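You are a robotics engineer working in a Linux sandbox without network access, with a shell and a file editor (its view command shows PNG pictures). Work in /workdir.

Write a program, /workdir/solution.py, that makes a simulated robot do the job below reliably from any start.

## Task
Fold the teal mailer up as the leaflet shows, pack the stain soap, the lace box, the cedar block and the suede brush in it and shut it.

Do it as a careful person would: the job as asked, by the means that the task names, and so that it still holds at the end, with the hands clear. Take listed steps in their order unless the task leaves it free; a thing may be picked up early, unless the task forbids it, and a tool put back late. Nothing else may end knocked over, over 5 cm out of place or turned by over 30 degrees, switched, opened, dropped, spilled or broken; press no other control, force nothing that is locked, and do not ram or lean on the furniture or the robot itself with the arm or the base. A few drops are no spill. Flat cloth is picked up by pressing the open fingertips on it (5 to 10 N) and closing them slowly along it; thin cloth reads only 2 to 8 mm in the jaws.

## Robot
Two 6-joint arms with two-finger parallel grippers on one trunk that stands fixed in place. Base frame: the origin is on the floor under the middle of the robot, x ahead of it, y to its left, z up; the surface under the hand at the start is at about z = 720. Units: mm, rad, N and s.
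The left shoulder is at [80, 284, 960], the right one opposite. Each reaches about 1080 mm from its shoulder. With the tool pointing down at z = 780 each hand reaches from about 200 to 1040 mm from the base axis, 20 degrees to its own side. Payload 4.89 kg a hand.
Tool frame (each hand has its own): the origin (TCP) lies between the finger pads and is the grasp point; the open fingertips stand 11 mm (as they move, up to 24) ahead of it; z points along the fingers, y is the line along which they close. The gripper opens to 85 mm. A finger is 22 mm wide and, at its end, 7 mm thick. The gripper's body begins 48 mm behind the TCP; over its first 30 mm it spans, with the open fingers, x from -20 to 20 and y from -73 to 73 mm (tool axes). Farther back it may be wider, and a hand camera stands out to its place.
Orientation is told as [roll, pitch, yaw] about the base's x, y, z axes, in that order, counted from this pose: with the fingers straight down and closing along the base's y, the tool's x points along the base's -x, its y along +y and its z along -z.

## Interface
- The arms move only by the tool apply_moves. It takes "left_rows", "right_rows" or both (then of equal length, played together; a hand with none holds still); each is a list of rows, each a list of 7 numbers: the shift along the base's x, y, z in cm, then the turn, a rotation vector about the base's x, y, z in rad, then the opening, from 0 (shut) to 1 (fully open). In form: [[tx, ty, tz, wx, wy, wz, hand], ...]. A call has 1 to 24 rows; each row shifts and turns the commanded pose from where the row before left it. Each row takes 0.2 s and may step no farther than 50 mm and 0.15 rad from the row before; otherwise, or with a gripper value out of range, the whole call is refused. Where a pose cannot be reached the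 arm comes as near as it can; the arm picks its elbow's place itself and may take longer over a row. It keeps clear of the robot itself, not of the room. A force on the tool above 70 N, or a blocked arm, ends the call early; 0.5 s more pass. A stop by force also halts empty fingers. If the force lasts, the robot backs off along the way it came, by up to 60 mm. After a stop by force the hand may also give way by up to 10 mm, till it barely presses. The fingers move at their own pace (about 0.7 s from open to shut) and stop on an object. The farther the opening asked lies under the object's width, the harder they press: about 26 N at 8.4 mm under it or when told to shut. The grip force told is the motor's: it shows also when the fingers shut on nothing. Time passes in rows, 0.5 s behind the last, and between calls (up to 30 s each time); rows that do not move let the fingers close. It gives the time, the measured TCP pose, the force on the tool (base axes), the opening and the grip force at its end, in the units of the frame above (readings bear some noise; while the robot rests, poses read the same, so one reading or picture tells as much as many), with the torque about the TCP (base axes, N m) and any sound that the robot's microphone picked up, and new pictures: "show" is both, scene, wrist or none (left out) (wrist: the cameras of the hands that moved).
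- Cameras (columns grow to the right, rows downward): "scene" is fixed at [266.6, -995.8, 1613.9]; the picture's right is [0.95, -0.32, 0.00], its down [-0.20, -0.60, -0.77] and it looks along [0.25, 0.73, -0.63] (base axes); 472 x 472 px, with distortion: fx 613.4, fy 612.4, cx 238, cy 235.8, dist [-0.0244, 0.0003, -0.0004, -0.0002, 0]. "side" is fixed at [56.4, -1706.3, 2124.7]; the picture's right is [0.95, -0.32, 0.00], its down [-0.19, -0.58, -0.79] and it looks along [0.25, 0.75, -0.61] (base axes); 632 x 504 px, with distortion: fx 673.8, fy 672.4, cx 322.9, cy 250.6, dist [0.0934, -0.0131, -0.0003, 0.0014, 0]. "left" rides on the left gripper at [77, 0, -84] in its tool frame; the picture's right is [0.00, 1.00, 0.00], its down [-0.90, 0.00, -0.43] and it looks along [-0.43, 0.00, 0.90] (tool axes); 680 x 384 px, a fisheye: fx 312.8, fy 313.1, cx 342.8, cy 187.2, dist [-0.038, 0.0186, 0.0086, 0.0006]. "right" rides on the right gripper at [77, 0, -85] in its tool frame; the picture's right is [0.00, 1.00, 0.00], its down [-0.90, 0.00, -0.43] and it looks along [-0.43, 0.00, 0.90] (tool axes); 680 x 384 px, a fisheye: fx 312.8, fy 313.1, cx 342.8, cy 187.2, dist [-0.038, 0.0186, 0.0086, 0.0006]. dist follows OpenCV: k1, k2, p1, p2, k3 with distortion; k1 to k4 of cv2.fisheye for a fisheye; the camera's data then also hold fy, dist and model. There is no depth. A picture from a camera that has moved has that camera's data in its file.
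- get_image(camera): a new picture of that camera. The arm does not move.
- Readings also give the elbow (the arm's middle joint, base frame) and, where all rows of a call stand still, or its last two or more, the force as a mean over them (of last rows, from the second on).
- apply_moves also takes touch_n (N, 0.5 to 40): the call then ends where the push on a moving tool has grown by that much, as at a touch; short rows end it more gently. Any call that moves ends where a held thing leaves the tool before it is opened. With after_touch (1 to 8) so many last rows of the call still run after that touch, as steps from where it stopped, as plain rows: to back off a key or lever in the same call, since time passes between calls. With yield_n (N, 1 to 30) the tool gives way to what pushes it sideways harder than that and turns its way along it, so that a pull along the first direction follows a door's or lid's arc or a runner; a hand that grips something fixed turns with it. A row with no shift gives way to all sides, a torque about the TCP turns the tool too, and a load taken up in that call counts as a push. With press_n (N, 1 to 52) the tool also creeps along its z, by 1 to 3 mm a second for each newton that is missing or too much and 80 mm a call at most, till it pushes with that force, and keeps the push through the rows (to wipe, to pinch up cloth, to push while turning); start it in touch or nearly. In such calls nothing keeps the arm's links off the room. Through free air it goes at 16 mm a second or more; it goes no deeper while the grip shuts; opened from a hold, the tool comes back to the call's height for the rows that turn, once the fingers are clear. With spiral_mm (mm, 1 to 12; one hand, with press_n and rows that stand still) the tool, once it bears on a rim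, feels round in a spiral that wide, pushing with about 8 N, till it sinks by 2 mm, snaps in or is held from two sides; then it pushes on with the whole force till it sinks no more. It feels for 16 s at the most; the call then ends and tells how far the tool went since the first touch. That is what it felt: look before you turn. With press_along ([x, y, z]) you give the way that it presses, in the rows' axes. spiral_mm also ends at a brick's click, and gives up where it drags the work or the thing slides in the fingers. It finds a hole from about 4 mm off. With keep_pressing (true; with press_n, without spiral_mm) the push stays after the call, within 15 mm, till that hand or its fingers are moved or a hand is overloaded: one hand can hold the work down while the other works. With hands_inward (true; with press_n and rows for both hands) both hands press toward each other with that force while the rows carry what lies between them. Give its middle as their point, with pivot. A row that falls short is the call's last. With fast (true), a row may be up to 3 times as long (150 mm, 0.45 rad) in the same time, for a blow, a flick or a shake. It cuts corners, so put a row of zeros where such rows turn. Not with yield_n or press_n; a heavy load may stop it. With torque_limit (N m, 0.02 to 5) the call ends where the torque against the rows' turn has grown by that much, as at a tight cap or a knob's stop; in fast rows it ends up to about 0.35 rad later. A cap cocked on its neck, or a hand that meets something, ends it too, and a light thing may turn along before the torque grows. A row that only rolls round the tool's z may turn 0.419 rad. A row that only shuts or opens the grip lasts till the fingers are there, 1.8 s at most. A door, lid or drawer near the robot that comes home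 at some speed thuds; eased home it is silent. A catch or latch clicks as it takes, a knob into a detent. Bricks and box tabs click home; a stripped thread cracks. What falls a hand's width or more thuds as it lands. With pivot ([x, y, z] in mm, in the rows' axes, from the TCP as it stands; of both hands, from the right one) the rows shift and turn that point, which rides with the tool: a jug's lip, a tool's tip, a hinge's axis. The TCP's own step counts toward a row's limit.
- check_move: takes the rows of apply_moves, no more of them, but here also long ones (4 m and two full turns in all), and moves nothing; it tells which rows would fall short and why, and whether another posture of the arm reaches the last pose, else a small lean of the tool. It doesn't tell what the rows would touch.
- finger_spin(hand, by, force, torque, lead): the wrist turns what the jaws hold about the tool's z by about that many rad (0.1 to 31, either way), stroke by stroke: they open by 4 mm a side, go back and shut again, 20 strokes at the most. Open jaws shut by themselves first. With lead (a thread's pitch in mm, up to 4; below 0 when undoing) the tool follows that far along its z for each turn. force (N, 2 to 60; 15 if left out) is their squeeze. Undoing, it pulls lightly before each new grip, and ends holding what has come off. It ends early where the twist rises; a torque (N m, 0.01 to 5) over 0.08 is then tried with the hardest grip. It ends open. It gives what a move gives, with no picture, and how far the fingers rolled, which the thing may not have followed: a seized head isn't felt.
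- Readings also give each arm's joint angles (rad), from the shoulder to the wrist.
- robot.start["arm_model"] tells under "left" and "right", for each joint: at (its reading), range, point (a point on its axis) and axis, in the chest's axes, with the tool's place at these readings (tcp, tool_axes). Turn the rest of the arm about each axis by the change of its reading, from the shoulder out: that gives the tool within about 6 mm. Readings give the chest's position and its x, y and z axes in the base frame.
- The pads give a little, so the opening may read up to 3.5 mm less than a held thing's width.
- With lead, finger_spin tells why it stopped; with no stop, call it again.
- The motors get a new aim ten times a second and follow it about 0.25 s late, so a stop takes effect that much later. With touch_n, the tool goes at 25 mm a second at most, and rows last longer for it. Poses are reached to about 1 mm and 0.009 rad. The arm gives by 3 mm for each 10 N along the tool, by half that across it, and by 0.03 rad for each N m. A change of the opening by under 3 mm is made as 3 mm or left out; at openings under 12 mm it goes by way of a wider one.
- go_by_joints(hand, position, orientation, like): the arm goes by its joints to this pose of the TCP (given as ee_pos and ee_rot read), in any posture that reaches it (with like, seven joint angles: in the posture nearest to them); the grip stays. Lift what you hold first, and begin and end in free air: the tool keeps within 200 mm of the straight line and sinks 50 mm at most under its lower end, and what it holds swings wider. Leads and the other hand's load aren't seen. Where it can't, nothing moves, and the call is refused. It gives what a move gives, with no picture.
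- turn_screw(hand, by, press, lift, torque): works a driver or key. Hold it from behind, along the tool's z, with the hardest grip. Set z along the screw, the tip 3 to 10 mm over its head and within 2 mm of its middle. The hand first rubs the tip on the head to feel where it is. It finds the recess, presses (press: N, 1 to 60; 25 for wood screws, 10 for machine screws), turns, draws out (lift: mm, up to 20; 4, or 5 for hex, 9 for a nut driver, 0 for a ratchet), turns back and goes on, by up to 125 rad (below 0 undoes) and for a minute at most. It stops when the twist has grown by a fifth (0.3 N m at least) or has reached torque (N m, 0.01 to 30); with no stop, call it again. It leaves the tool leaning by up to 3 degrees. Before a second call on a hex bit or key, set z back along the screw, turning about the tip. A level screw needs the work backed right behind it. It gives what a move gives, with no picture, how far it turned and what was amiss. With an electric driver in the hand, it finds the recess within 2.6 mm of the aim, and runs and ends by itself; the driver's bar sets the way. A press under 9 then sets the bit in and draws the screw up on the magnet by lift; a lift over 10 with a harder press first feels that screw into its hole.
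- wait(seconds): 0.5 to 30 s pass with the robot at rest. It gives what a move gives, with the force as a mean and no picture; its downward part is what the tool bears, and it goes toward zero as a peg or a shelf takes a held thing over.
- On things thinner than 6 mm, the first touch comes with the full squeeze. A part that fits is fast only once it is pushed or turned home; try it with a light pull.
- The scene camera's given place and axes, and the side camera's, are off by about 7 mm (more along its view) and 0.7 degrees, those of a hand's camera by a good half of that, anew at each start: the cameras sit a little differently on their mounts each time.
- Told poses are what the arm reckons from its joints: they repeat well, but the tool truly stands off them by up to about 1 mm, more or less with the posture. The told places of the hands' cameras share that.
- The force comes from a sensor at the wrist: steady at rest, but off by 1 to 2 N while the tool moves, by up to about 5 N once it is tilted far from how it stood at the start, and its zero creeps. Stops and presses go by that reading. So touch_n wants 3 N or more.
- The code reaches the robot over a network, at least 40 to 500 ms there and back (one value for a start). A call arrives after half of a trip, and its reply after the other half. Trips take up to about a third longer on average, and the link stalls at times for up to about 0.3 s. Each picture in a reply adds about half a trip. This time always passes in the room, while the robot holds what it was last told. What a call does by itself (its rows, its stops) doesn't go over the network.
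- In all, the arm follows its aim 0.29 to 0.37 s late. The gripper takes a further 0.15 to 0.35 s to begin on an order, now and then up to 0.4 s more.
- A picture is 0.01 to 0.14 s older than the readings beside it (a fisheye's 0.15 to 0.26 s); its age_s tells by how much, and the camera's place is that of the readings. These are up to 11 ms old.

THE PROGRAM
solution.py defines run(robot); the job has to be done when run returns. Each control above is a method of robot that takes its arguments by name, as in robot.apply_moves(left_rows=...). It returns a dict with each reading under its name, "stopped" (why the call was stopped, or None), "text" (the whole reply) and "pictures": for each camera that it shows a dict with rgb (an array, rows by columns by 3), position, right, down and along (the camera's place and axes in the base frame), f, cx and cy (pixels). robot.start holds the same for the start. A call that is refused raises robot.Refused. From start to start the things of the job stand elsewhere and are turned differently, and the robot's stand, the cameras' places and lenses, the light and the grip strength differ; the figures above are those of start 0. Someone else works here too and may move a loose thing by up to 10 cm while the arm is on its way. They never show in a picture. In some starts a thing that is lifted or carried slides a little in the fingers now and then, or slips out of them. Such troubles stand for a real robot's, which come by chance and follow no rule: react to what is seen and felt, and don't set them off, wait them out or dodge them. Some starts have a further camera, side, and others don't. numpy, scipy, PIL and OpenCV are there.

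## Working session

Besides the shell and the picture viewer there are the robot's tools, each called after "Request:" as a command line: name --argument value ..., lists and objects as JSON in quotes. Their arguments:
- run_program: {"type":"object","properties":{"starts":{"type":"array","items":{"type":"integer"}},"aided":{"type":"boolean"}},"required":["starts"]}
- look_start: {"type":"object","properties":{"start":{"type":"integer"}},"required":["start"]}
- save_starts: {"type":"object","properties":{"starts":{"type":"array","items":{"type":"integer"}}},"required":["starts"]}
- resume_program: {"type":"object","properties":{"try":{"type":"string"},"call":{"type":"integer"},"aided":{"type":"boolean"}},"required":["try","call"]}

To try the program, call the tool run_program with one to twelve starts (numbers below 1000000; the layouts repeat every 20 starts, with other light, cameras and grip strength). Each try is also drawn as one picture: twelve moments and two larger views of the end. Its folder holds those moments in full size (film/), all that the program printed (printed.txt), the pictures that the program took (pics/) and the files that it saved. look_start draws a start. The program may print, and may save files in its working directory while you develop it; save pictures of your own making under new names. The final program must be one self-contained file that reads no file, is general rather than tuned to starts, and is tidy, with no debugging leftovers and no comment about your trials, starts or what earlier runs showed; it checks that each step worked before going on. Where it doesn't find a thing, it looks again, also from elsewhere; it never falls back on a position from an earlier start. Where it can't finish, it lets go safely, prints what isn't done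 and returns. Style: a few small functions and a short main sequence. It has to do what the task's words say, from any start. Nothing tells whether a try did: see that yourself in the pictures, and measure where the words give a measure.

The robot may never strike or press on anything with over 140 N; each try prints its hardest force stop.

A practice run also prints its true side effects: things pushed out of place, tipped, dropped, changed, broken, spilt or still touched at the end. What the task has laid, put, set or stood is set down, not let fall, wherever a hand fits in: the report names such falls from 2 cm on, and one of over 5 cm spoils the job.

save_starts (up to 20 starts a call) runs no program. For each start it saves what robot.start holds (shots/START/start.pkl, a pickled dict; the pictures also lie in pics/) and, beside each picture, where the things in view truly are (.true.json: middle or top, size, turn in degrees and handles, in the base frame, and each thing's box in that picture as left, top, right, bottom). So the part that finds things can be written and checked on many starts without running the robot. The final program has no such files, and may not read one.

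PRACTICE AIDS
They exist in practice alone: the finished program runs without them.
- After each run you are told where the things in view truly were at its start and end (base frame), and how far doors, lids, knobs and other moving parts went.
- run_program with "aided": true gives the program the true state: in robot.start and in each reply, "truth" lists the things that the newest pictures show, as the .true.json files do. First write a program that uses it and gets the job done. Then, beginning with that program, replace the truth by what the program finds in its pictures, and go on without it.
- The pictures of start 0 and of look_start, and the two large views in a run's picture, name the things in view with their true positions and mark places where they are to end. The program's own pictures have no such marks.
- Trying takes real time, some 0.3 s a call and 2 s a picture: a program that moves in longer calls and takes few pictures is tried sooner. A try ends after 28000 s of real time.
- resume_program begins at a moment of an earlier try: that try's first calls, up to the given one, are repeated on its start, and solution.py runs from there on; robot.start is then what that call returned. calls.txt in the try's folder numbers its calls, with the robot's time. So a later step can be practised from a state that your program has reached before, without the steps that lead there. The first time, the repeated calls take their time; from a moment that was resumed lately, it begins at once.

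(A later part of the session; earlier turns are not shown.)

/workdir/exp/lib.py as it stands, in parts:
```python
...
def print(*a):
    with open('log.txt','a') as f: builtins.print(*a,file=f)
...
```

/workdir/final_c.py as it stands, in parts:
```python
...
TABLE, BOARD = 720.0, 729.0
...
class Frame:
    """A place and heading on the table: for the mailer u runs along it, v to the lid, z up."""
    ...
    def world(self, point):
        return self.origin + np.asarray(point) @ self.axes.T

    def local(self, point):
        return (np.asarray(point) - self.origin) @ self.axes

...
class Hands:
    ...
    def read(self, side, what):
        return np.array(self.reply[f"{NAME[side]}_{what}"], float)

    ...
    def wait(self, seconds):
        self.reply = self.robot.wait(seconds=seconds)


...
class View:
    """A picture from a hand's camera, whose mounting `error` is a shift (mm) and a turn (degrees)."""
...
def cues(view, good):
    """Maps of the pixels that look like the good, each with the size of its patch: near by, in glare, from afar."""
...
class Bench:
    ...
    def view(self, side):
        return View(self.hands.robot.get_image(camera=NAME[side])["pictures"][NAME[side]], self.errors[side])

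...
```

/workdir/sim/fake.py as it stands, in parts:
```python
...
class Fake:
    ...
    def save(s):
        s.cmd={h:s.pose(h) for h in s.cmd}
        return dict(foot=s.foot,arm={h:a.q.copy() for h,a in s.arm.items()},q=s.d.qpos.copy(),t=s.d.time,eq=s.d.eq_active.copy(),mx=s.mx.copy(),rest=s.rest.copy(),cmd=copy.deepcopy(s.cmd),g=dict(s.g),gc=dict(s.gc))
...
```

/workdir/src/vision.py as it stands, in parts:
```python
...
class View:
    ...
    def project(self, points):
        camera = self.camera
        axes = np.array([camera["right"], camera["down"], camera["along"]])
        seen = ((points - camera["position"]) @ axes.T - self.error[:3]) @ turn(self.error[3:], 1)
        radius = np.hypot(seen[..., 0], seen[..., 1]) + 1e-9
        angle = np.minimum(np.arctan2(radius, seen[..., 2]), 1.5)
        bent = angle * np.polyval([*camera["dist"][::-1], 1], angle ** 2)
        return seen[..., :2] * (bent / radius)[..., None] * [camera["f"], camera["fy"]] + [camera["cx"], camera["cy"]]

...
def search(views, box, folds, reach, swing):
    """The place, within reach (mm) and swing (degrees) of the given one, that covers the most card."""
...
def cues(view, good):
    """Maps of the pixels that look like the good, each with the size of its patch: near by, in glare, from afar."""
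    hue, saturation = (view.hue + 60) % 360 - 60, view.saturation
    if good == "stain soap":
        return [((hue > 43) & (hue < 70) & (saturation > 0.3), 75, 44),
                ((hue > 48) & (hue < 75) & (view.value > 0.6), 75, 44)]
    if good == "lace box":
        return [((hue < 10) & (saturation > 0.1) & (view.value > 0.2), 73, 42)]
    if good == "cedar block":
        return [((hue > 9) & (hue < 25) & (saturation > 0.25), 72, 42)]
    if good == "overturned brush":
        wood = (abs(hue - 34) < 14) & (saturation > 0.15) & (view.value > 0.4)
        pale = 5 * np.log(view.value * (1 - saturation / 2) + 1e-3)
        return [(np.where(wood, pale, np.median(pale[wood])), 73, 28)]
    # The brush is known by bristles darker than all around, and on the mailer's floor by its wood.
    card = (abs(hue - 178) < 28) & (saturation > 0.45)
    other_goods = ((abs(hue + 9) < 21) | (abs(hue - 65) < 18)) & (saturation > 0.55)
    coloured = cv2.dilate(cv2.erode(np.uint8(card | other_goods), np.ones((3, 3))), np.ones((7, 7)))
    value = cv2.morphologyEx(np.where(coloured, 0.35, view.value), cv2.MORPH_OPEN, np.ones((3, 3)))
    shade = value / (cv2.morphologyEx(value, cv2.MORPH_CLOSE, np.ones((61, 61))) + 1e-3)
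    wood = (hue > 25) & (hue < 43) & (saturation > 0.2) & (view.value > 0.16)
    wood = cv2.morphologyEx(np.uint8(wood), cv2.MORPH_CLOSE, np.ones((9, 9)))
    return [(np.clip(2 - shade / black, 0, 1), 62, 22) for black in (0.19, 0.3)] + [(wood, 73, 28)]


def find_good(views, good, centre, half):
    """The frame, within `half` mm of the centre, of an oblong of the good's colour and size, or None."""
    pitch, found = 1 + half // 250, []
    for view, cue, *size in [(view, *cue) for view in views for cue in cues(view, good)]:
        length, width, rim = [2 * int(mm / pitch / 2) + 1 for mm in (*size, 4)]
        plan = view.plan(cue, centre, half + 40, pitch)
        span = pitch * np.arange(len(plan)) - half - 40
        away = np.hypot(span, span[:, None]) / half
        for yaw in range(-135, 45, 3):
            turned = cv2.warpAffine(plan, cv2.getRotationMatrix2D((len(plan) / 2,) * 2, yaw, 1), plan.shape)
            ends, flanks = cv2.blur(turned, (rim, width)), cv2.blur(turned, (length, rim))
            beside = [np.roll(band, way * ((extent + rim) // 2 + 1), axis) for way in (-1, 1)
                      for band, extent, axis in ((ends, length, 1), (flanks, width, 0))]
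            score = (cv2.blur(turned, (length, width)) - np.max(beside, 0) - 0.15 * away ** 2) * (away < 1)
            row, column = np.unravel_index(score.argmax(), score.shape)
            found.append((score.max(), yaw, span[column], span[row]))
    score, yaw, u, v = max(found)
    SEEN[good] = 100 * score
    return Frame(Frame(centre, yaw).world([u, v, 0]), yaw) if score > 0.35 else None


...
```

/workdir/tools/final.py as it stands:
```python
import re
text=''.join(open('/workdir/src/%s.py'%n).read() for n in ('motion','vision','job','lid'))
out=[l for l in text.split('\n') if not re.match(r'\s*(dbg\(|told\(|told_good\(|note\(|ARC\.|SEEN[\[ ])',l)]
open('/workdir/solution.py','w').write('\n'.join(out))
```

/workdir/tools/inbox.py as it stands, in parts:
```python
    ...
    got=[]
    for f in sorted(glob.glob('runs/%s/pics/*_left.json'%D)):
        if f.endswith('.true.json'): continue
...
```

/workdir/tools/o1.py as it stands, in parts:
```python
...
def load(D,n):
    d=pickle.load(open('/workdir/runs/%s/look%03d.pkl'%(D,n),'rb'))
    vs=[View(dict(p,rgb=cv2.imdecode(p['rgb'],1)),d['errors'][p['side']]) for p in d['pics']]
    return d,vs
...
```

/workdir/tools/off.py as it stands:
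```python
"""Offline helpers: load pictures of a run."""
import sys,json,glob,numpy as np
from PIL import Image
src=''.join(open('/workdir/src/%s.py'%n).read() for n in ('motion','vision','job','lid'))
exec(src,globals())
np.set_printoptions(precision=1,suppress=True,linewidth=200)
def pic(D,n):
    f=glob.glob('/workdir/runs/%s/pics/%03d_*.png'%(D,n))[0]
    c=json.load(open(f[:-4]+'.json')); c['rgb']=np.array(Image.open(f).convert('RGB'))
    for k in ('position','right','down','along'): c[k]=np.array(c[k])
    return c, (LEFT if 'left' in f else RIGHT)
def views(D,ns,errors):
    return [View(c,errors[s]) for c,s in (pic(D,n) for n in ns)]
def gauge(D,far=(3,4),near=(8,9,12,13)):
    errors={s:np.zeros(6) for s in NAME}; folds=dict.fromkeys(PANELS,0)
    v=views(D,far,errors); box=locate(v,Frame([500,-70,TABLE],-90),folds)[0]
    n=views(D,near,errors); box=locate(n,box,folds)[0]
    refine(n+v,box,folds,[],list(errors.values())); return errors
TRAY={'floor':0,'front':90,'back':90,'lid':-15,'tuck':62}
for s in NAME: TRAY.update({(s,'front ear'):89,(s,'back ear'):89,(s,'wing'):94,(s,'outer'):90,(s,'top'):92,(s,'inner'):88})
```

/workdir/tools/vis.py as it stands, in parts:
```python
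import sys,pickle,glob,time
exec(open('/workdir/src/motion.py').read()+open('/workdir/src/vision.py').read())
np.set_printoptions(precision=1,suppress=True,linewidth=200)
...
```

View /tmp/b3.png

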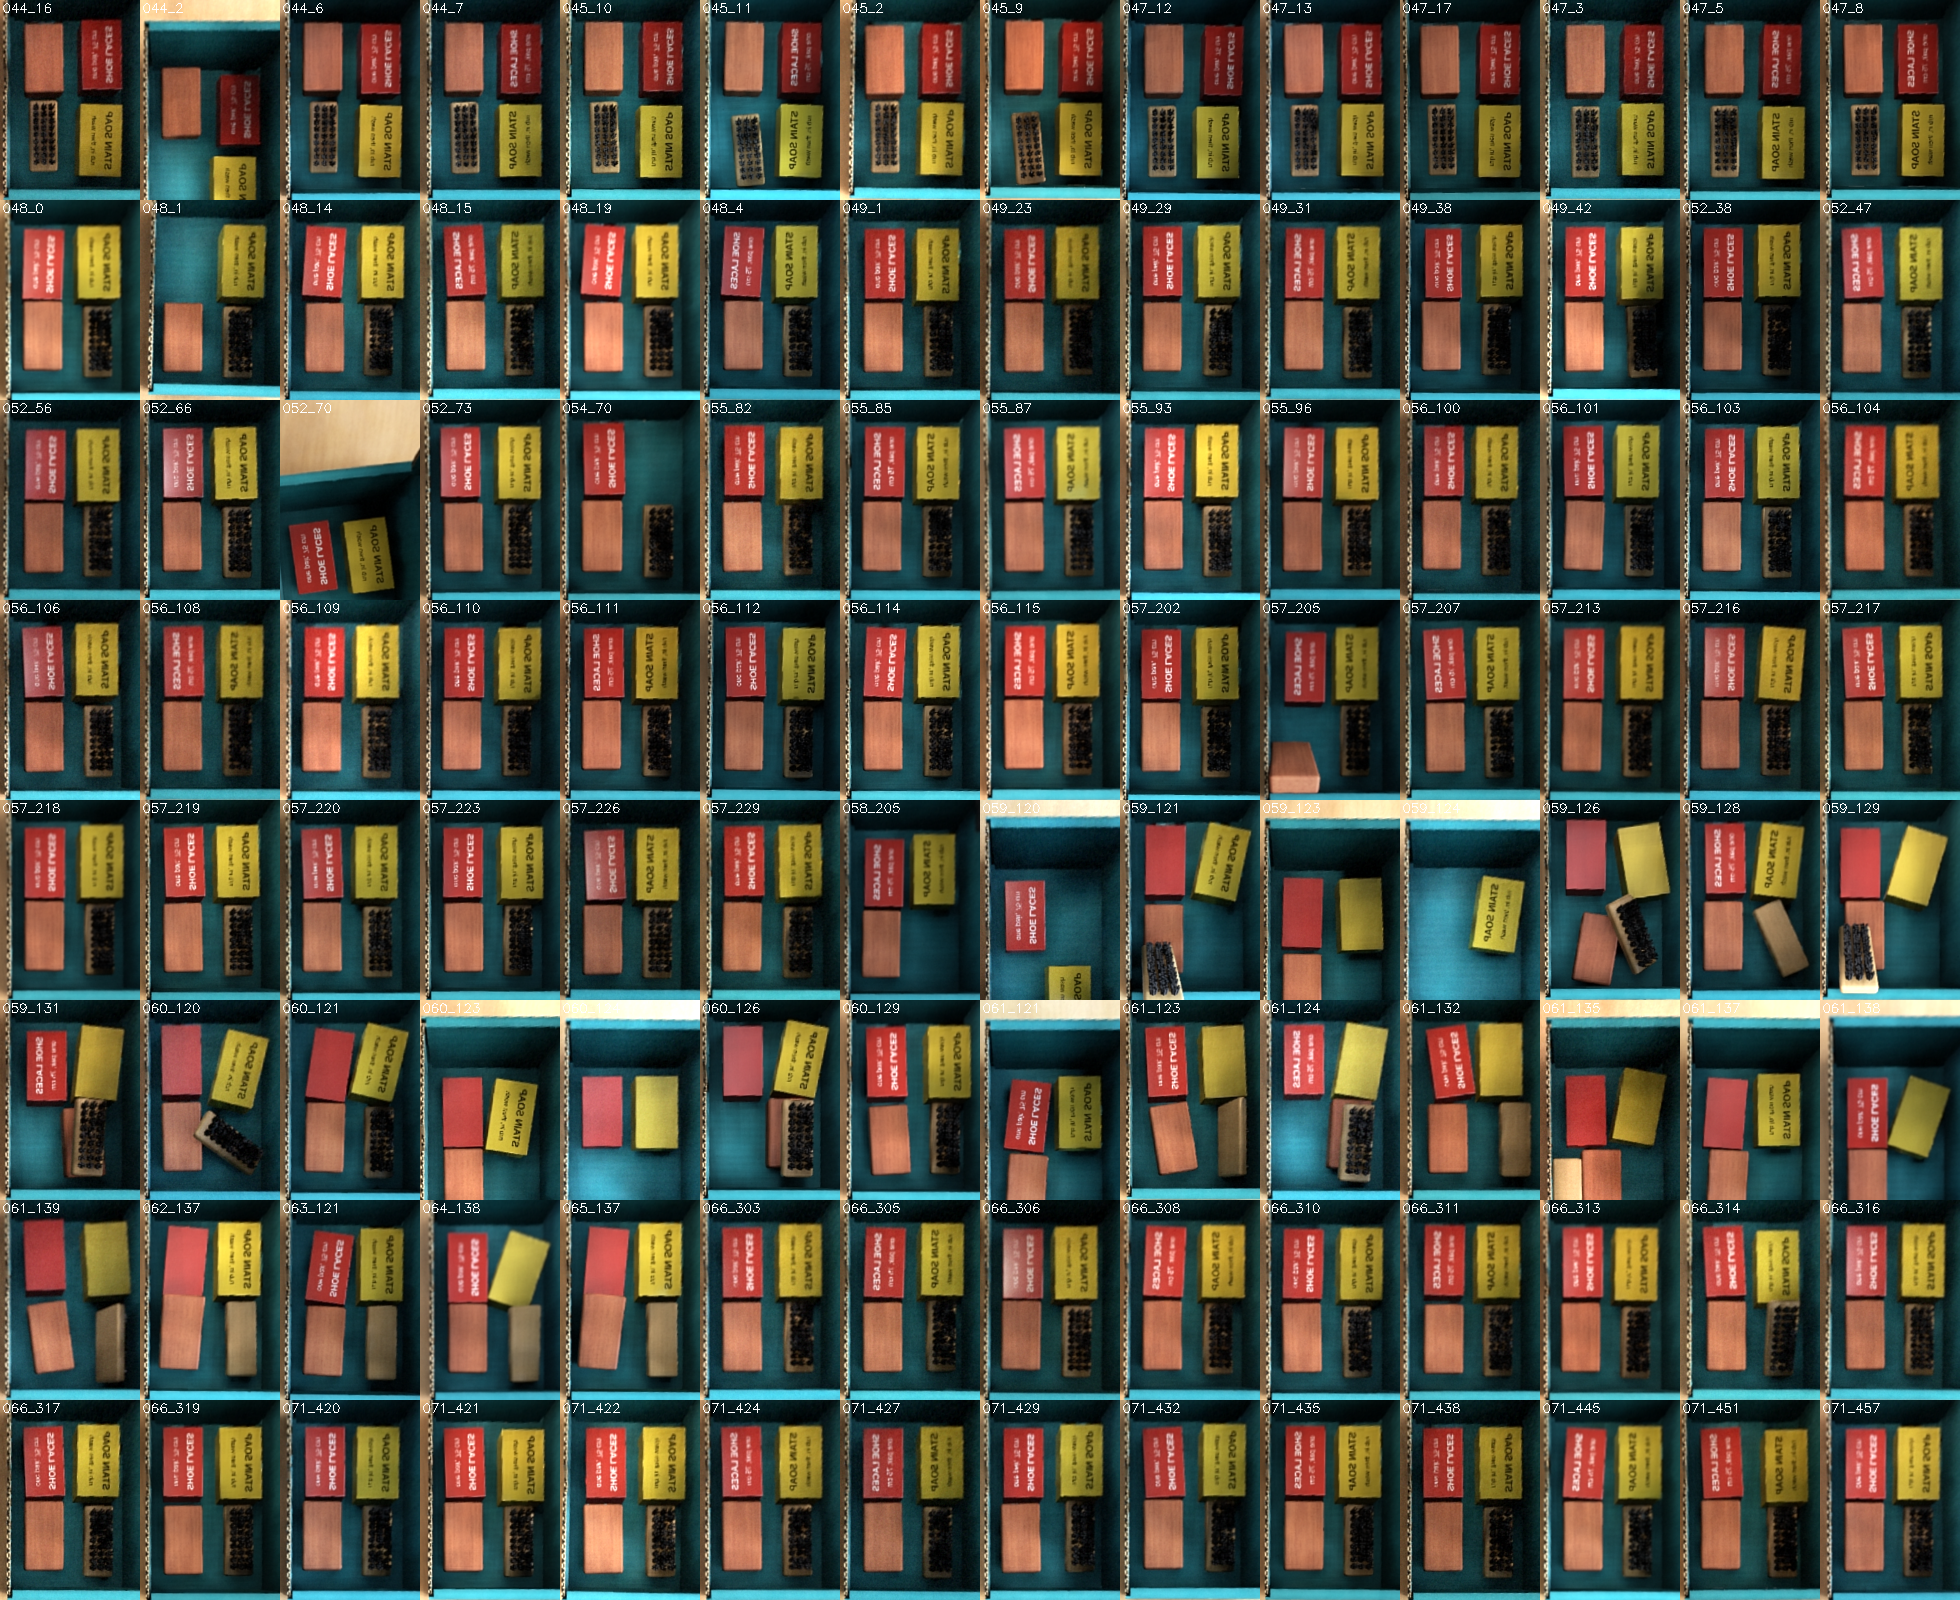

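```bash
cd /workdir && for f in motion vision job lid; do cp src/$f.py src/${f}_v12.py; done; cat > /tmp/b4.py <<'E'
exec(open('/workdir/tools/off.py').read())
import pickle
def best(view,cue,size,centre,half=100):
    pitch=1; found=[]
    length, width, rim = [2 * int(mm / pitch / 2) + 1 for mm in (*size, 4)]
    plan = view.plan(cue, centre, half + 40, pitch)
    span = pitch * np.arange(len(plan)) - half - 40
    away = np.hypot(span, span[:, None]) / half
    for yaw in range(-135, 45, 3):
        turned = cv2.warpAffine(plan, cv2.getRotationMatrix2D((len(plan) / 2,) * 2, yaw, 1), plan.shape)
        ends, flanks = cv2.blur(turned, (rim, width)), cv2.blur(turned, (length, rim))
        beside = [np.roll(band, way * ((extent + rim) // 2 + 1), axis) for way in (-1, 1)
                  for band, extent, axis in ((ends, length, 1), (flanks, width, 0))]
        score = (cv2.blur(turned, (length, width)) - np.max(beside, 0) - 0.15 * away ** 2) * (away < 1)
        row, column = np.unravel_index(score.argmax(), score.shape)
        found.append((score.max(), yaw, span[column], span[row]))
    score, yaw, u, v = max(found)
    return score, Frame(Frame(centre, yaw).world([u, v, 0]), yaw)
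if __name__=='__main__':
  for f in sorted(glob.glob('/tmp/inbox/*.pkl')):
    if f[11:14] not in ('057','066','071'): continue
    L=pickle.load(open(f,'rb'))
    for D,n,o,yaw,err in ([L[-1]] if '451' not in f else [l for l in L if l[1] in (449,486,507,558,647)]):
        b=Frame(o,yaw); v=View(pic(D,n)[0],err); C=cues(v,'suede brush'); s='%s %d '%(D[:3]+D[9:],n)
        for k in (0,1):
            for size in ((62,22),(68,22),(72,24)):
                sc,F=best(v,C[k][0],size,b.world(20*Z)); l=b.local(F.origin)
                s+=' %.2f(%3.0f %2.0f %3.0f)'%(sc,l[0],l[1],(F.yaw-yaw+90)%180-90)
            s+=' |'
        print(s,flush=True)
E
python3 /tmp/b4.py
```

```text
057202 506  0.78(-39 28  -0) 0.73(-38 29  -0) 0.63(-35 29  -3) | 0.72(-39 26   6) 0.70(-42 29  -0) 0.64(-40 25   3) |
057205 603  0.50(-37 27  14) 0.66(-38 27   2) 0.65(-38 27   2) | 0.44(-37 26  17) 0.73(-39 27  -1) 0.73(-39 25   2) |
057207 454  0.67(-44 30  -2) 0.65(-42 31  -2) 0.58(-40 31   1) | 0.65(-43 30  -2) 0.69(-42 33  -2) 0.61(-40 29   1) |
057213 492  0.61(-43 29  -4) 0.66(-36 30  -1) 0.58(-38 29  -1) | 0.45(-37 30  14) 0.64(-38 30  -1) 0.65(-38 30  -4) |
057216 524  0.62(-36 27  -4) 0.63(-35 28   2) 0.56(-37 28   2) | 0.54(-40 27 -13) 0.70(-39 28  -1) 0.63(-38 29   2) |
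057217 573  0.67(-39 29   2) 0.67(-38 30   2) 0.58(-36 31   2) | 0.60(-38 29   8) 0.72(-38 31  -1) 0.63(-37 28  -7) |
057218 458  0.54(-41 31  -8) 0.65(-36 32   4) 0.65(-36 32  -5) | 0.39(-36 31  16) 0.76(-37 31   1) 0.71(-36 32  -5) |
057219 454  0.61(-42 30   1) 0.57(-34 29   1) 0.51(-33 30   4) | 0.64(-42 29  -5) 0.58(-45 30  -5) 0.59(-37 30  -5) |
057220 464  0.55(-43 30   0) 0.59(-36 29   0) 0.52(-34 29   0) | 0.52(-37 28  -9) 0.66(-38 29   0) 0.61(-38 29  -6) |
057223 457  0.52(-42 28  -8) 0.52(-37 30   7) 0.65(-37 29   1) | 0.37(-42 28 -14) 0.61(-37 30  -8) 0.72(-37 28   1) |
057226 515  0.55(-40 29   2) 0.51(-37 29   2) 0.45(-35 28   2) | 0.65(-43 29  -1) 0.69(-42 30  -1) 0.60(-41 31  -1) |
057229 482  0.44(-38 28   1) 0.64(-40 30  -2) 0.64(-39 30   1) | 0.41(-42 28 -14) 0.68(-40 29  -5) 0.73(-40 28   1) |
066303 491  0.58(-31 32   2) 0.66(-30 32   2) 0.57(-28 33   2) | 0.59(-32 30  -4) 0.68(-30 31   2) 0.65(-35 30  -7) |
066305 503  0.63(-32 33   6) 0.68(-33 34   0) 0.64(-33 34  -3) | 0.43(-34 32  15) 0.68(-34 35   0) 0.64(-33 33  -9) |
066306 516  0.45(-42 28   1) 0.41(-36 27  -2) 0.38(-34 26  -2) | 0.64(-42 29   1) 0.60(-35 31   1) 0.54(-35 27  -5) |
066308 477  0.59(-34 31  -1) 0.71(-32 31   2) 0.62(-31 29  -1) | 0.55(-35 30   5) 0.65(-36 30   5) 0.66(-36 30  -7) |
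066310 478  0.71(-43 29   1) 0.64(-46 28   1) 0.59(-38 30   4) | 0.70(-43 28   1) 0.63(-46 27   1) 0.65(-39 31  -2) |
066311 499  0.65(-41 30   2) 0.65(-40 30   2) 0.56(-39 29   2) | 0.59(-39 29  11) 0.76(-40 31   2) 0.66(-39 32   2) |
066313 473  0.63(-44 28  -1) 0.70(-37 27  -1) 0.61(-35 27  -1) | 0.48(-44 26 -10) 0.48(-39 28  -7) 0.66(-39 29  -4) |
066314 499  0.56(-40 33   7) 0.69(-41 33   4) 0.61(-39 33   7) | 0.58(-41 31  -2) 0.80(-40 32   7) 0.71(-40 32  10) |
066316 579  0.56(-35 31   9) 0.58(-34 30  -3) 0.52(-35 30  -6) | 0.49(-37 31  15) 0.65(-38 31   3) 0.60(-36 30  -6) |
066317 473  0.67(-43 30   2) 0.67(-36 31   2) 0.58(-34 29  -1) | 0.62(-43 30   2) 0.61(-38 30   2) 0.61(-39 33   2) |
066319 525  0.61(-42 29  -4) 0.55(-45 29  -4) 0.59(-36 30  -1) | 0.52(-42 29 -10) 0.57(-37 30 -10) 0.67(-36 28  -1) |
071420 476  0.58(-36 28   7) 0.66(-37 28   1) 0.62(-38 31   1) | 0.47(-37 27  13) 0.69(-39 30   1) 0.66(-38 26  -2) |
071421 473  0.62(-42 31  -8) 0.62(-40 30  -2) 0.58(-39 31   1) | 0.57(-41 30  -8) 0.73(-40 31  -2) 0.65(-39 33   1) |
071422 512  0.47(-42 33   2) 0.60(-35 33   2) 0.54(-34 33   2) | 0.44(-43 32 -16) 0.55(-36 34   8) 0.64(-37 33  -1) |
071424 481  0.63(-41 29   1) 0.63(-34 27  -2) 0.56(-33 27  -2) | 0.61(-41 29   1) 0.59(-37 29   4) 0.61(-37 29  -8) |
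071427 509  0.48(-44 28 -10) 0.73(-37 29   2) 0.65(-39 29  -1) | 0.45(-44 27 -10) 0.57(-39 29   5) 0.70(-40 27   2) |
071429 485  0.57(-33 33  10) 0.72(-34 32   1) 0.67(-33 31  -2) | 0.44(-34 31  13) 0.74(-34 32  -2) 0.69(-34 29  -2) |
071432 532  0.62(-34 32   8) 0.76(-34 32   2) 0.67(-33 34  -1) | 0.51(-35 32 -13) 0.73(-34 33  -1) 0.67(-35 30   5) |
071435 473  0.55(-40 31 -10) 0.72(-33 32   2) 0.64(-33 30  -1) | 0.56(-36 32  11) 0.68(-34 31   2) 0.65(-35 31   2) |
071438 458  0.41(-42 30 -14) 0.68(-35 30  -2) 0.67(-35 31   1) | 0.39(-42 29 -17) 0.58(-36 28   1) 0.66(-37 28   1) |
071445 486  0.64(-41 31   5) 0.64(-39 30   2) 0.56(-39 32  -1) | 0.56(-38 29  11) 0.70(-40 31   2) 0.61(-39 32  -1) |
071451 449  0.58(-42 30  -5) 0.64(-33 31   1) 0.63(-33 32   1) | 0.47(-42 28  -8) 0.54(-34 29   4) 0.56(-35 29   7) |
071451 486  0.40(-29 32  -8) 0.68(-28 33   1) 0.59(-26 34   1) | 0.37(-31 31 -11) 0.61(-30 31   7) 0.69(-31 34   1) |
071451 507  0.31(-48 31  19) 0.65(-49 31   4) 0.69(-49 30   1) | 0.29(-38 29 -26) 0.64(-49 31   4) 0.71(-49 29   1) |
071451 558  0.31(-48 34 -20) 0.61(-48 33  -5) 0.70(-48 36  -2) | 0.29(-49 33 -23) 0.58(-48 33  -5) 0.68(-48 36   1) |
071451 647  0.35(-49 34 -14) 0.66(-49 33   4) 0.65(-50 36   1) | 0.34(-51 32 -17) 0.67(-50 34  -2) 0.67(-49 33   7) |
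071457 476  0.45(-39 30   7) 0.57(-40 30  -5) 0.53(-38 31   1) | 0.41(-41 31  13) 0.69(-40 31  -2) 0.64(-38 32   1) |
```

```bash
cd /workdir && python3 - <<'E'
s=open('src/vision.py').read()
old1='''    hue, saturation = (view.hue + 60) % 360 - 60, view.saturation
    if good == "stain soap":
        return [((hue > 43) & (hue < 70) & (saturation > 0.3), 75, 44),
                ((hue > 48) & (hue < 75) & (view.value > 0.6), 75, 44)]
'''
new1='''    hue, saturation = (view.hue + 60) % 360 - 60, view.saturation
    yellowish = hue > np.where(saturation > 0.62, 38, 43)
    if good == "stain soap":
        return [(yellowish & (hue < 70) & (saturation > 0.3), 75, 44),
                ((hue > 48) & (hue < 75) & (view.value > 0.6), 75, 44)]
'''
assert old1 in s; s=s.replace(old1,new1)
old2="wood = (hue > 25) & (hue < 43) & (saturation > 0.2)"
assert old2 in s; s=s.replace(old2,"wood = (hue > 25) & ~yellowish & (saturation > 0.2)")
old3="    return [(np.clip(2 - shade / black, 0, 1), 62, 22) for black in (0.19, 0.3)] + [(wood, 73, 28)]\n"
new3="    return [(np.clip(2 - shade / black, 0, 1), length, 22)\n            for black in (0.19, 0.3) for length in (62, 68)] + [(wood, 73, 28)]\n"
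assert old3 in s; s=s.replace(old3,new3)
open('src/vision.py','w').write(s)
E
diff src/vision_v12.py src/vision.py
cat > /tmp/b5.py <<'E'
import sys,re
exec(open('/workdir/tools/off.py').read())
import pickle,os
newcues=cues
G=dict(globals()); exec(re.search(r'def cues.*?\n\n\n',open('src/vision_v12.py').read(),re.S).group(0),G); oldcues=G['cues']
src2=re.search(r'def find_good.*?\n\n\n',open('src/vision.py').read(),re.S).group(0).replace('return Frame(Frame(centre, yaw).world([u, v, 0]), yaw) if score > 0.35 else None','return score, Frame(Frame(centre, yaw).world([u, v, 0]), yaw)').replace('def find_good','def fg')
exec(src2)
def both(v,g,c,h):
    global cues
    cues=oldcues; a=fg(v,g,c,h); cues=newcues; b=fg(v,g,c,h); return a,b
CA=np.array([[0,1,0],[-0.9023,0,-0.431],[-0.431,0,0.9023]])
out=[]
for f in [f for f in sorted(glob.glob('/tmp/inbox/*.pkl')) if f[11:14] in ('057','066','071')][int(sys.argv[1])::2]:
    L=pickle.load(open(f,'rb')); D,err=L[0][0],L[0][4]
    # in the box: brush absent (first three looks), soap present
    for k in (0,2,-1):
        _,n,o,yaw,_=L[k]; b=Frame(o,yaw); v=[View(pic(D,n)[0],err)]
        for g in ('suede brush','stain soap'):
            a,c=both(v,g,b.world(20*Z),100); out.append(('box%d'%k,g,D,n,a[0],c[0],np.linalg.norm(a[1].origin-c[1].origin),abs((a[1].yaw-c[1].yaw+90)%180-90),b.local(c[1].origin)[:2]))
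    v=[View(pic(D,3)[0],err)]
    for g in ('suede brush','stain soap'):
        a,c=both(v,g,np.array([560,300,BOARD+17]),400) if g=='stain soap' else both(v,g,fg(v,'cedar block',np.array([560,300,BOARD+17]),400)[1].origin,240)
        out.append(('far',g,D,3,a[0],c[0],np.linalg.norm(a[1].origin-c[1].origin),abs((a[1].yaw-c[1].yaw+90)%180-90),None)); P=a[1].origin
        for j in sorted(glob.glob('runs/%s/pics/*_left.json'%D)):
            n=int(os.path.basename(j)[:3]); cj=json.load(open(j)); R=np.array([cj['right'],cj['down'],cj['along']]).T@CA; tcp=np.array(cj['position'])-R@[77,0,-84]
            if n>300 and np.linalg.norm((tcp-P)[:2])<25 and tcp[2]<920:
                a,c=both([View(pic(D,n)[0],err)],g,P,125); out.append(('hover',g,D,n,a[0],c[0],np.linalg.norm(a[1].origin-c[1].origin),abs((a[1].yaw-c[1].yaw+90)%180-90),tcp[2]))
    pickle.dump(out,open('/tmp/b5_%s.pkl'%sys.argv[1],'wb'))
E
export OMP_NUM_THREADS=1 OPENBLAS_NUM_THREADS=1
(timeout 540 python3 /tmp/b5.py 0 & timeout 540 python3 /tmp/b5.py 1; wait)
python3 - <<'E'
import pickle,numpy as np
o=pickle.load(open('/tmp/b5_0.pkl','rb'))+pickle.load(open('/tmp/b5_1.pkl','rb'))
np.set_printoptions(precision=2,suppress=True)
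for tag in ('box0','box2','box-1','far','hover'):
    for g in ('suede brush','stain soap'):
        r=[x for x in o if x[0]==tag and x[1]==g]; a=np.array([x[4:8] for x in r])
        print(tag,g,len(r),'old',np.percentile(a[:,0],(0,10,50,100)),'new',np.percentile(a[:,1],(0,10,50,100)),'shift',np.percentile(a[:,2],(50,90,100)),'yaw',np.percentile(a[:,3],(50,90,100)))
E
```

```text
189a190
>     yellowish = hue > np.where(saturation > 0.62, 38, 43)
191c192
<         return [((hue > 43) & (hue < 70) & (saturation > 0.3), 75, 44),
---
>         return [(yellowish & (hue < 70) & (saturation > 0.3), 75, 44),
207c208
<     wood = (hue > 25) & (hue < 43) & (saturation > 0.2) & (view.value > 0.16)
---
>     wood = (hue > 25) & ~yellowish & (saturation > 0.2) & (view.value > 0.16)
209c210,211
<     return [(np.clip(2 - shade / black, 0, 1), 62, 22) for black in (0.19, 0.3)] + [(wood, 73, 28)]
---
>     return [(np.clip(2 - shade / black, 0, 1), length, 22)
>             for black in (0.19, 0.3) for length in (62, 68)] + [(wood, 73, 28)]
box0 suede brush 35 old [0.   0.02 0.04 0.47] new [0.   0.02 0.04 0.23] shift [  0.   112.39 121.54] yaw [ 0.  43.2 78. ]
box0 stain soap 35 old [0.   0.02 0.87 0.95] new [0.   0.02 0.88 0.95] shift [0.  0.6 1. ] yaw [0. 0. 0.]
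box2 suede brush 35 old [0.   0.01 0.07 0.45] new [0.   0.01 0.07 0.25] shift [ 0.   30.46 39.32] yaw [ 0.  19.8 45. ]
box2 stain soap 35 old [0.   0.55 0.84 0.94] new [0.   0.78 0.85 0.94] shift [0.   0.28 8.28] yaw [ 0.  0. 24.]
box-1 suede brush 35 old [0.41 0.48 0.61 0.78] new [0.6  0.64 0.69 0.8 ] shift [1.98 6.73 7.01] yaw [ 3.  10.8 15. ]
box-1 stain soap 35 old [0.51 0.6  0.77 0.86] new [0.62 0.67 0.76 0.86] shift [0.   0.64 7.66] yaw [ 0.  6. 30.]
far suede brush 35 old [0.52 0.62 0.75 0.87] new [0.52 0.62 0.75 0.87] shift [0.  0.  2.1] yaw [0. 0. 3.]
far stain soap 35 old [0.4  0.79 0.9  0.94] new [0.4  0.8  0.91 0.94] shift [ 0.    3.   15.62] yaw [ 0.  3. 90.]
hover suede brush 104 old [0.6  0.73 0.8  0.86] new [0.6  0.73 0.8  0.86] shift [0. 0. 0.] yaw [0. 0. 0.]
hover stain soap 101 old [0.42 0.79 0.91 0.98] new [0.45 0.8  0.92 0.98] shift [1. 2. 4.] yaw [0. 3. 3.]
```

```bash
cd /workdir && python3 - <<'E'
import pickle,numpy as np
o=pickle.load(open('/tmp/b5_0.pkl','rb'))+pickle.load(open('/tmp/b5_1.pkl','rb'))
np.set_printoptions(precision=1,suppress=True)
for x in o:
    if x[1]=='stain soap' and (x[5]<0.66 or x[6]>3.5 or x[7]>6): print(x[0],x[2],x[3],'%.2f %.2f shift %.1f yaw %.0f'%x[4:8],x[8])
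E
```

```text
box0 057_start216 394 -0.00 -0.00 shift 0.0 yaw 0 [198.   -1.8]
box0 057_start226 368 -0.00 -0.00 shift 0.0 yaw 0 [198.   -2.9]
far 057_start226 3 0.40 0.40 shift 0.0 yaw 0 None
hover 066_start303 342 0.53 0.55 shift 1.0 yaw 0 818.17942098
hover 066_start303 345 0.43 0.47 shift 2.0 yaw 0 793.17609367
box-1 066_start306 516 0.72 0.62 shift 0.4 yaw 6 [36.4 24.8]
far 066_start306 3 0.40 0.40 shift 0.0 yaw 0 None
box0 066_start316 377 0.05 0.06 shift 0.0 yaw 0 [-83.8 -38.8]
box2 066_start316 409 0.04 0.05 shift 0.0 yaw 0 [-83.5 -39.4]
box-1 066_start316 579 0.67 0.63 shift 0.2 yaw 3 [38.7 32. ]
hover 066_start319 359 0.55 0.57 shift 0.0 yaw 0 818.25693591
hover 066_start319 363 0.45 0.49 shift 1.0 yaw 0 793.16359053
far 071_start424 3 0.57 0.59 shift 15.6 yaw 90 None
far 057_start205 3 0.87 0.81 shift 3.9 yaw 6 None
box0 057_start217 395 -0.00 -0.00 shift 0.0 yaw 0 [197.9  -4.7]
box2 057_start217 427 -0.00 -0.00 shift 0.0 yaw 0 [197.9  -4.5]
far 057_start219 3 0.84 0.84 shift 4.5 yaw 0 None
hover 057_start219 341 0.53 0.56 shift 2.0 yaw 0 818.78274829
hover 057_start219 344 0.42 0.45 shift 4.0 yaw 0 794.00787164
hover 057_start223 340 0.55 0.59 shift 1.0 yaw 0 817.99563484
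hover 057_start223 343 0.47 0.51 shift 1.0 yaw 0 792.79563484
box2 066_start311 416 0.55 0.80 shift 4.6 yaw 15 [39.3 27. ]
box-1 066_start311 499 0.51 0.65 shift 7.7 yaw 30 [37.2 26.2]
box0 066_start314 356 -0.00 -0.00 shift 0.0 yaw 0 [197.8  -7.7]
box-1 071_start422 512 0.53 0.79 shift 3.1 yaw 12 [35.1 32. ]
hover 071_start438 329 0.79 0.81 shift 4.0 yaw 0 817.83234524
box2 071_start451 418 0.51 0.78 shift 8.3 yaw 24 [38.6 30.5]
```

```bash
cd /workdir && grep get_image runs/071_start451/calls.txt | awk '{printf "%s(%s) ",$1,$2}'; echo; cat > solution.py <<'E'
def run(robot):
    robot.wait(seconds=0.5)
E
```

```text
3(3.5) 4(3.6) 7(11.9) 8(12.1) 11(14.9) 12(15.0) 43(74.7) 44(74.8) 53(95.7) 54(95.9) 90(159.4) 91(159.5) 106(199.5) 107(199.7) 115(217.0) 116(217.2) 132(258.8) 133(258.9) 151(302.4) 152(302.5) 198(380.8) 199(380.9) 242(461.9) 243(462.0) 256(487.8) 257(487.9) 270(515.9) 271(516.0) 285(549.3) 286(549.5) 291(556.6) 294(560.1) 297(562.8) 304(575.3) 306(576.5) 315(593.2) 320(599.9) 323(603.3) 326(606.0) 333(618.2) 335(619.5) 344(633.8) 349(639.8) 352(643.2) 355(645.9) 362(658.7) 364(660.0) 373(675.9) 378(681.9) 381(685.4) 384(688.2) 391(701.0) 393(702.2) 402(718.6) 406(721.9) 410(725.2) 414(728.4) 418(731.6) 433(758.5) 434(758.6) 438(765.0) 453(796.8) 454(796.9) 458(802.3) 474(834.3) 475(834.4) 479(839.8) 482(842.4) 502(881.4) 503(881.5) 507(887.9) 522(917.6) 523(917.8) 527(926.5) 542(957.6) 543(957.7) 547(965.4) 567(1004.8) 568(1005.0) 572(1010.4) 588(1040.6) 589(1040.7) 593(1048.8) 609(1079.0) 610(1079.2) 614(1088.1) 633(1127.9) 634(1128.0) 638(1133.5) 653(1160.1) 654(1160.2) 658(1165.7) 661(1168.8) 662(1169.0) 684(1203.8) 685(1203.9) 
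```

Request:
resume_program --try "071_start451" --call 199

```text
start 451: the program ran to its end; ended at 382 s after 1 calls; force stops 0; side effects: none; picture: runs/072_start451/film.png
truly, at the start (base frame, mm): teal mailer middle [416.0, -31.0, 721.0], turned -115.0 degrees; stain soap middle [594.0, 328.0, 738.0], turned 77.0 degrees; teal mailer inside top [420.0, -33.0, 723.0], turned -115.0 degrees; lace box middle [521.0, 341.0, 737.0], turned 71.0 degrees; cedar block middle [452.0, 369.0, 737.0], turned 77.0 degrees; suede brush middle [379.0, 382.0, 737.0], turned 71.0 degrees; goods board middle [487.0, 355.0, 724.0], turned 74.0 degrees; teal mailer left lid wing middle [626.0, -9.0, 721.0], turned to 0.0 degrees (shut 90.0, open 0.0); teal mailer left back ear middle [549.0, 42.0, 721.0], turned to 0.0 degrees (shut 90.0, open 0.0); teal mailer back wall middle [498.0, -69.0, 721.0], turned to -0.0 degrees (shut 90.0, open 0.0); teal mailer lid middle [579.0, -107.0, 721.0], turned to 0.0 degrees (shut 90.0, open 0.0); leaflet middle [800.0, -12.0, 853.0], turned -85.0 degrees; teal mailer left outer wall middle [471.0, 85.0, 721.0], turned to 0.0 degrees (shut 90.0, open 0.0); teal mailer tuck flap middle [656.0, -143.0, 721.0], turned to -0.0 degrees (shut 90.0, open 0.0); teal mailer left wall top middle [484.0, 114.0, 721.0], turned to 0.0 degrees (shut 90.0, open 0.0); teal mailer left inner wall middle [498.0, 143.0, 721.0], turned to 0.0 degrees (shut 90.0, open 0.0)
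truly, at the end (base frame, mm): teal mailer middle [486.0, -83.0, 721.0], turned -89.0 degrees; stain soap middle [594.0, 328.0, 738.0], turned 77.0 degrees; teal mailer inside top [490.0, -83.0, 723.0], turned -89.0 degrees; lace box middle [521.0, 341.0, 737.0], turned 71.0 degrees; cedar block middle [452.0, 369.0, 737.0], turned 77.0 degrees; suede brush middle [379.0, 382.0, 737.0], turned 71.0 degrees; teal mailer right lid wing middle [547.0, -191.0, 841.0], turned to 1.1 degrees (shut 90.0, open 0.0); teal mailer left lid wing middle [545.0, 26.0, 841.0], turned to 1.1 degrees (shut 90.0, open 0.0); teal mailer tuck flap middle [532.0, -82.0, 922.0], turned to 22.5 degrees (shut 90.0, open 0.0); teal mailer left wall top middle [485.0, 12.0, 780.0], turned to 88.6 degrees (shut 90.0, open 0.0); teal mailer right front ear middle [452.0, -178.0, 750.0], turned to 89.9 degrees (shut 90.0, open 0.0); teal mailer left front ear middle [450.0, 12.0, 750.0], turned to 89.5 degrees (shut 90.0, open 0.0); teal mailer left outer wall middle [485.0, 16.0, 751.0], turned to 89.5 degrees (shut 90.0, open 0.0); teal mailer left inner wall middle [485.0, 9.0, 751.0], turned to 90.7 degrees (shut 90.0, open 0.0); teal mailer lid middle [547.0, -82.0, 839.0], turned to 6.1 degrees (shut 90.0, open 0.0); teal mailer right back ear middle [522.0, -178.0, 750.0], turned to 88.0 degrees (shut 90.0, open 0.0)
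truly, parts that move: teal mailer left lid wing turns from 90 (shut) to 0 (open) degrees: 0 at the start, 0 to 1.1 on the way, 1.1 at the end; teal mailer left back ear turns from 90 (shut) to 0 (open) degrees: 0 at the start, -5.6 to 157.7 on the way, 89.6 at the end; teal mailer back wall turns from 90 (shut) to 0 (open) degrees: -0 at the start, -0 to 138.2 on the way, 87.5 at the end; teal mailer lid turns from 90 (shut) to 0 (open) degrees: 0 at the start, 0 to 18.9 on the way, 6.1 at the end; teal mailer left outer wall turns from 90 (shut) to 0 (open) degrees: 0 at the start, 0 to 90.4 on the way, 89.5 at the end; teal mailer tuck flap turns from 90 (shut) to 0 (open) degrees: -0 at the start, -0 to 50.2 on the way, 22.5 at the end; teal mailer left wall top turns from 90 (shut) to 0 (open) degrees: 0 at the start, -0.4 to 89.1 on the way, 88.6 at the end; teal mailer left inner wall turns from 90 (shut) to 0 (open) degrees: 0 at the start, 0 to 127.9 on the way, 90.7 at the end
```

Request:
resume_program --try "071_start451" --call 434

```text
start 451: the program ran to its end; ended at 761 s after 1 calls; force stops 1, the hardest at 74 N; side effects: none; picture: runs/073_start451/film.png
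truly, at the start (base frame, mm): teal mailer middle [416.0, -31.0, 721.0], turned -115.0 degrees; stain soap middle [594.0, 328.0, 738.0], turned 77.0 degrees; teal mailer inside top [420.0, -33.0, 723.0], turned -115.0 degrees; lace box middle [521.0, 341.0, 737.0], turned 71.0 degrees; cedar block middle [452.0, 369.0, 737.0], turned 77.0 degrees; suede brush middle [379.0, 382.0, 737.0], turned 71.0 degrees; goods board middle [487.0, 355.0, 724.0], turned 74.0 degrees; teal mailer left lid wing middle [626.0, -9.0, 721.0], turned to 0.0 degrees (shut 90.0, open 0.0); teal mailer left back ear middle [549.0, 42.0, 721.0], turned to 0.0 degrees (shut 90.0, open 0.0); teal mailer back wall middle [498.0, -69.0, 721.0], turned to -0.0 degrees (shut 90.0, open 0.0); teal mailer lid middle [579.0, -107.0, 721.0], turned to 0.0 degrees (shut 90.0, open 0.0); leaflet middle [800.0, -12.0, 853.0], turned -85.0 degrees; teal mailer left outer wall middle [471.0, 85.0, 721.0], turned to 0.0 degrees (shut 90.0, open 0.0); teal mailer tuck flap middle [656.0, -143.0, 721.0], turned to -0.0 degrees (shut 90.0, open 0.0); teal mailer left wall top middle [484.0, 114.0, 721.0], turned to 0.0 degrees (shut 90.0, open 0.0); teal mailer left inner wall middle [498.0, 143.0, 721.0], turned to 0.0 degrees (shut 90.0, open 0.0)
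truly, at the end (base frame, mm): teal mailer middle [520.0, -100.0, 721.0], turned -101.0 degrees; stain soap middle [567.0, 279.0, 738.0], turned 81.0 degrees; teal mailer inside top [524.0, -101.0, 723.0], turned -101.0 degrees; lace box middle [521.0, 341.0, 737.0], turned 71.0 degrees; cedar block middle [452.0, 369.0, 737.0], turned 77.0 degrees; suede brush middle [379.0, 382.0, 737.0], turned 71.0 degrees; teal mailer right lid wing middle [562.0, -195.0, 844.0], turned to 95.1 degrees (shut 90.0, open 0.0); teal mailer tuck flap middle [598.0, -116.0, 911.0], turned to 65.6 degrees (shut 90.0, open 0.0); teal mailer right wall top middle [501.0, -193.0, 780.0], turned to 85.8 degrees (shut 90.0, open 0.0); teal mailer right front ear middle [468.0, -187.0, 749.0], turned to 89.5 degrees (shut 90.0, open 0.0); teal mailer right outer wall middle [501.0, -197.0, 751.0], turned to 89.5 degrees (shut 90.0, open 0.0); teal mailer right inner wall middle [502.0, -190.0, 751.0], turned to 93.5 degrees (shut 90.0, open 0.0); teal mailer lid middle [599.0, -116.0, 837.0], turned to -17.1 degrees (shut 90.0, open 0.0); teal mailer left lid wing middle [596.0, -28.0, 844.0], turned to 95.0 degrees (shut 90.0, open 0.0); teal mailer right back ear middle [535.0, -200.0, 750.0], turned to 89.5 degrees (shut 90.0, open 0.0); teal mailer left wall top middle [539.0, -7.0, 779.0], turned to 92.4 degrees (shut 90.0, open 0.0)
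truly, parts that move: teal mailer left lid wing turns from 90 (shut) to 0 (open) degrees: 0 at the start, -0.9 to 167.7 on the way, 95 at the end; teal mailer left back ear turns from 90 (shut) to 0 (open) degrees: 0 at the start, 0 to 0 on the way, 0 at the end; teal mailer back wall turns from 90 (shut) to 0 (open) degrees: -0 at the start, -0 to 89.4 on the way, 89.4 at the end; teal mailer lid turns from 90 (shut) to 0 (open) degrees: 0 at the start, -36.4 to 6.1 on the way, -17.1 at the end; teal mailer left outer wall turns from 90 (shut) to 0 (open) degrees: 0 at the start, 0 to 90.4 on the way, 89.5 at the end; teal mailer tuck flap turns from 90 (shut) to 0 (open) degrees: -0 at the start, -0 to 113.3 on the way, 65.6 at the end; teal mailer left wall top turns from 90 (shut) to 0 (open) degrees: 0 at the start, 0 to 92.4 on the way, 92.4 at the end; teal mailer left inner wall turns from 90 (shut) to 0 (open) degrees: 0 at the start, 0 to 90.9 on the way, 86.9 at the end
```

```bash
cd /workdir && python3 tools/final.py && python3 - <<'E'
from PIL import Image,ImageDraw
import numpy as np
ns=[358,418,449,465,486,507,529,558,578,599,625,647,668,693,714]
M=Image.new('RGB',(3*500,5*170))
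for i,n in enumerate(ns):
    im=Image.open('runs/071_start451/pics/%d_left.png'%n).convert('RGB')
    a=np.array(im).astype(float); col=a[25:75,340:400].mean(1)
    k=np.flatnonzero((col[:,1]-col[:,0]>40)&(col[:,1]>110))
    print(n,k[[0,-1]]+25,col[k[2:-2]].mean(0).round(0),a[5:20,340:400].mean((0,1)).round(0))
    c=im.crop((260,20,510,105)).resize((500,170),Image.LANCZOS); ImageDraw.Draw(c).text((3,3),str(n),fill=(255,0,0)); M.paste(c,(500*(i%3),170*(i//3)))
M.save('/tmp/m3.png')
E
```

```text
358 [37 50] [ 64. 155. 165.] [194. 165. 126.]
418 [38 51] [ 61. 150. 159.] [188. 160. 121.]
449 [38 51] [ 62. 152. 161.] [191. 162. 123.]
465 [38 51] [ 62. 152. 161.] [191. 162. 123.]
486 [38 51] [ 59. 145. 153.] [183. 155. 118.]
507 [37 49] [ 61. 149. 159.] [183. 156. 118.]
529 [35 48] [ 62. 150. 159.] [182. 154. 117.]
558 [37 50] [ 65. 157. 166.] [194. 165. 125.]
578 [37 49] [ 63. 154. 163.] [188. 160. 121.]
599 [38 50] [ 69. 166. 176.] [201. 171. 130.]
625 [36 48] [ 62. 151. 160.] [185. 157. 119.]
647 [38 50] [ 59. 146. 154.] [178. 151. 114.]
668 [38 51] [ 71. 170. 180.] [207. 176. 134.]
693 [36 48] [ 61. 149. 158.] [184. 156. 118.]
714 [37 49] [ 55. 137. 145.] [170. 144. 108.]
```

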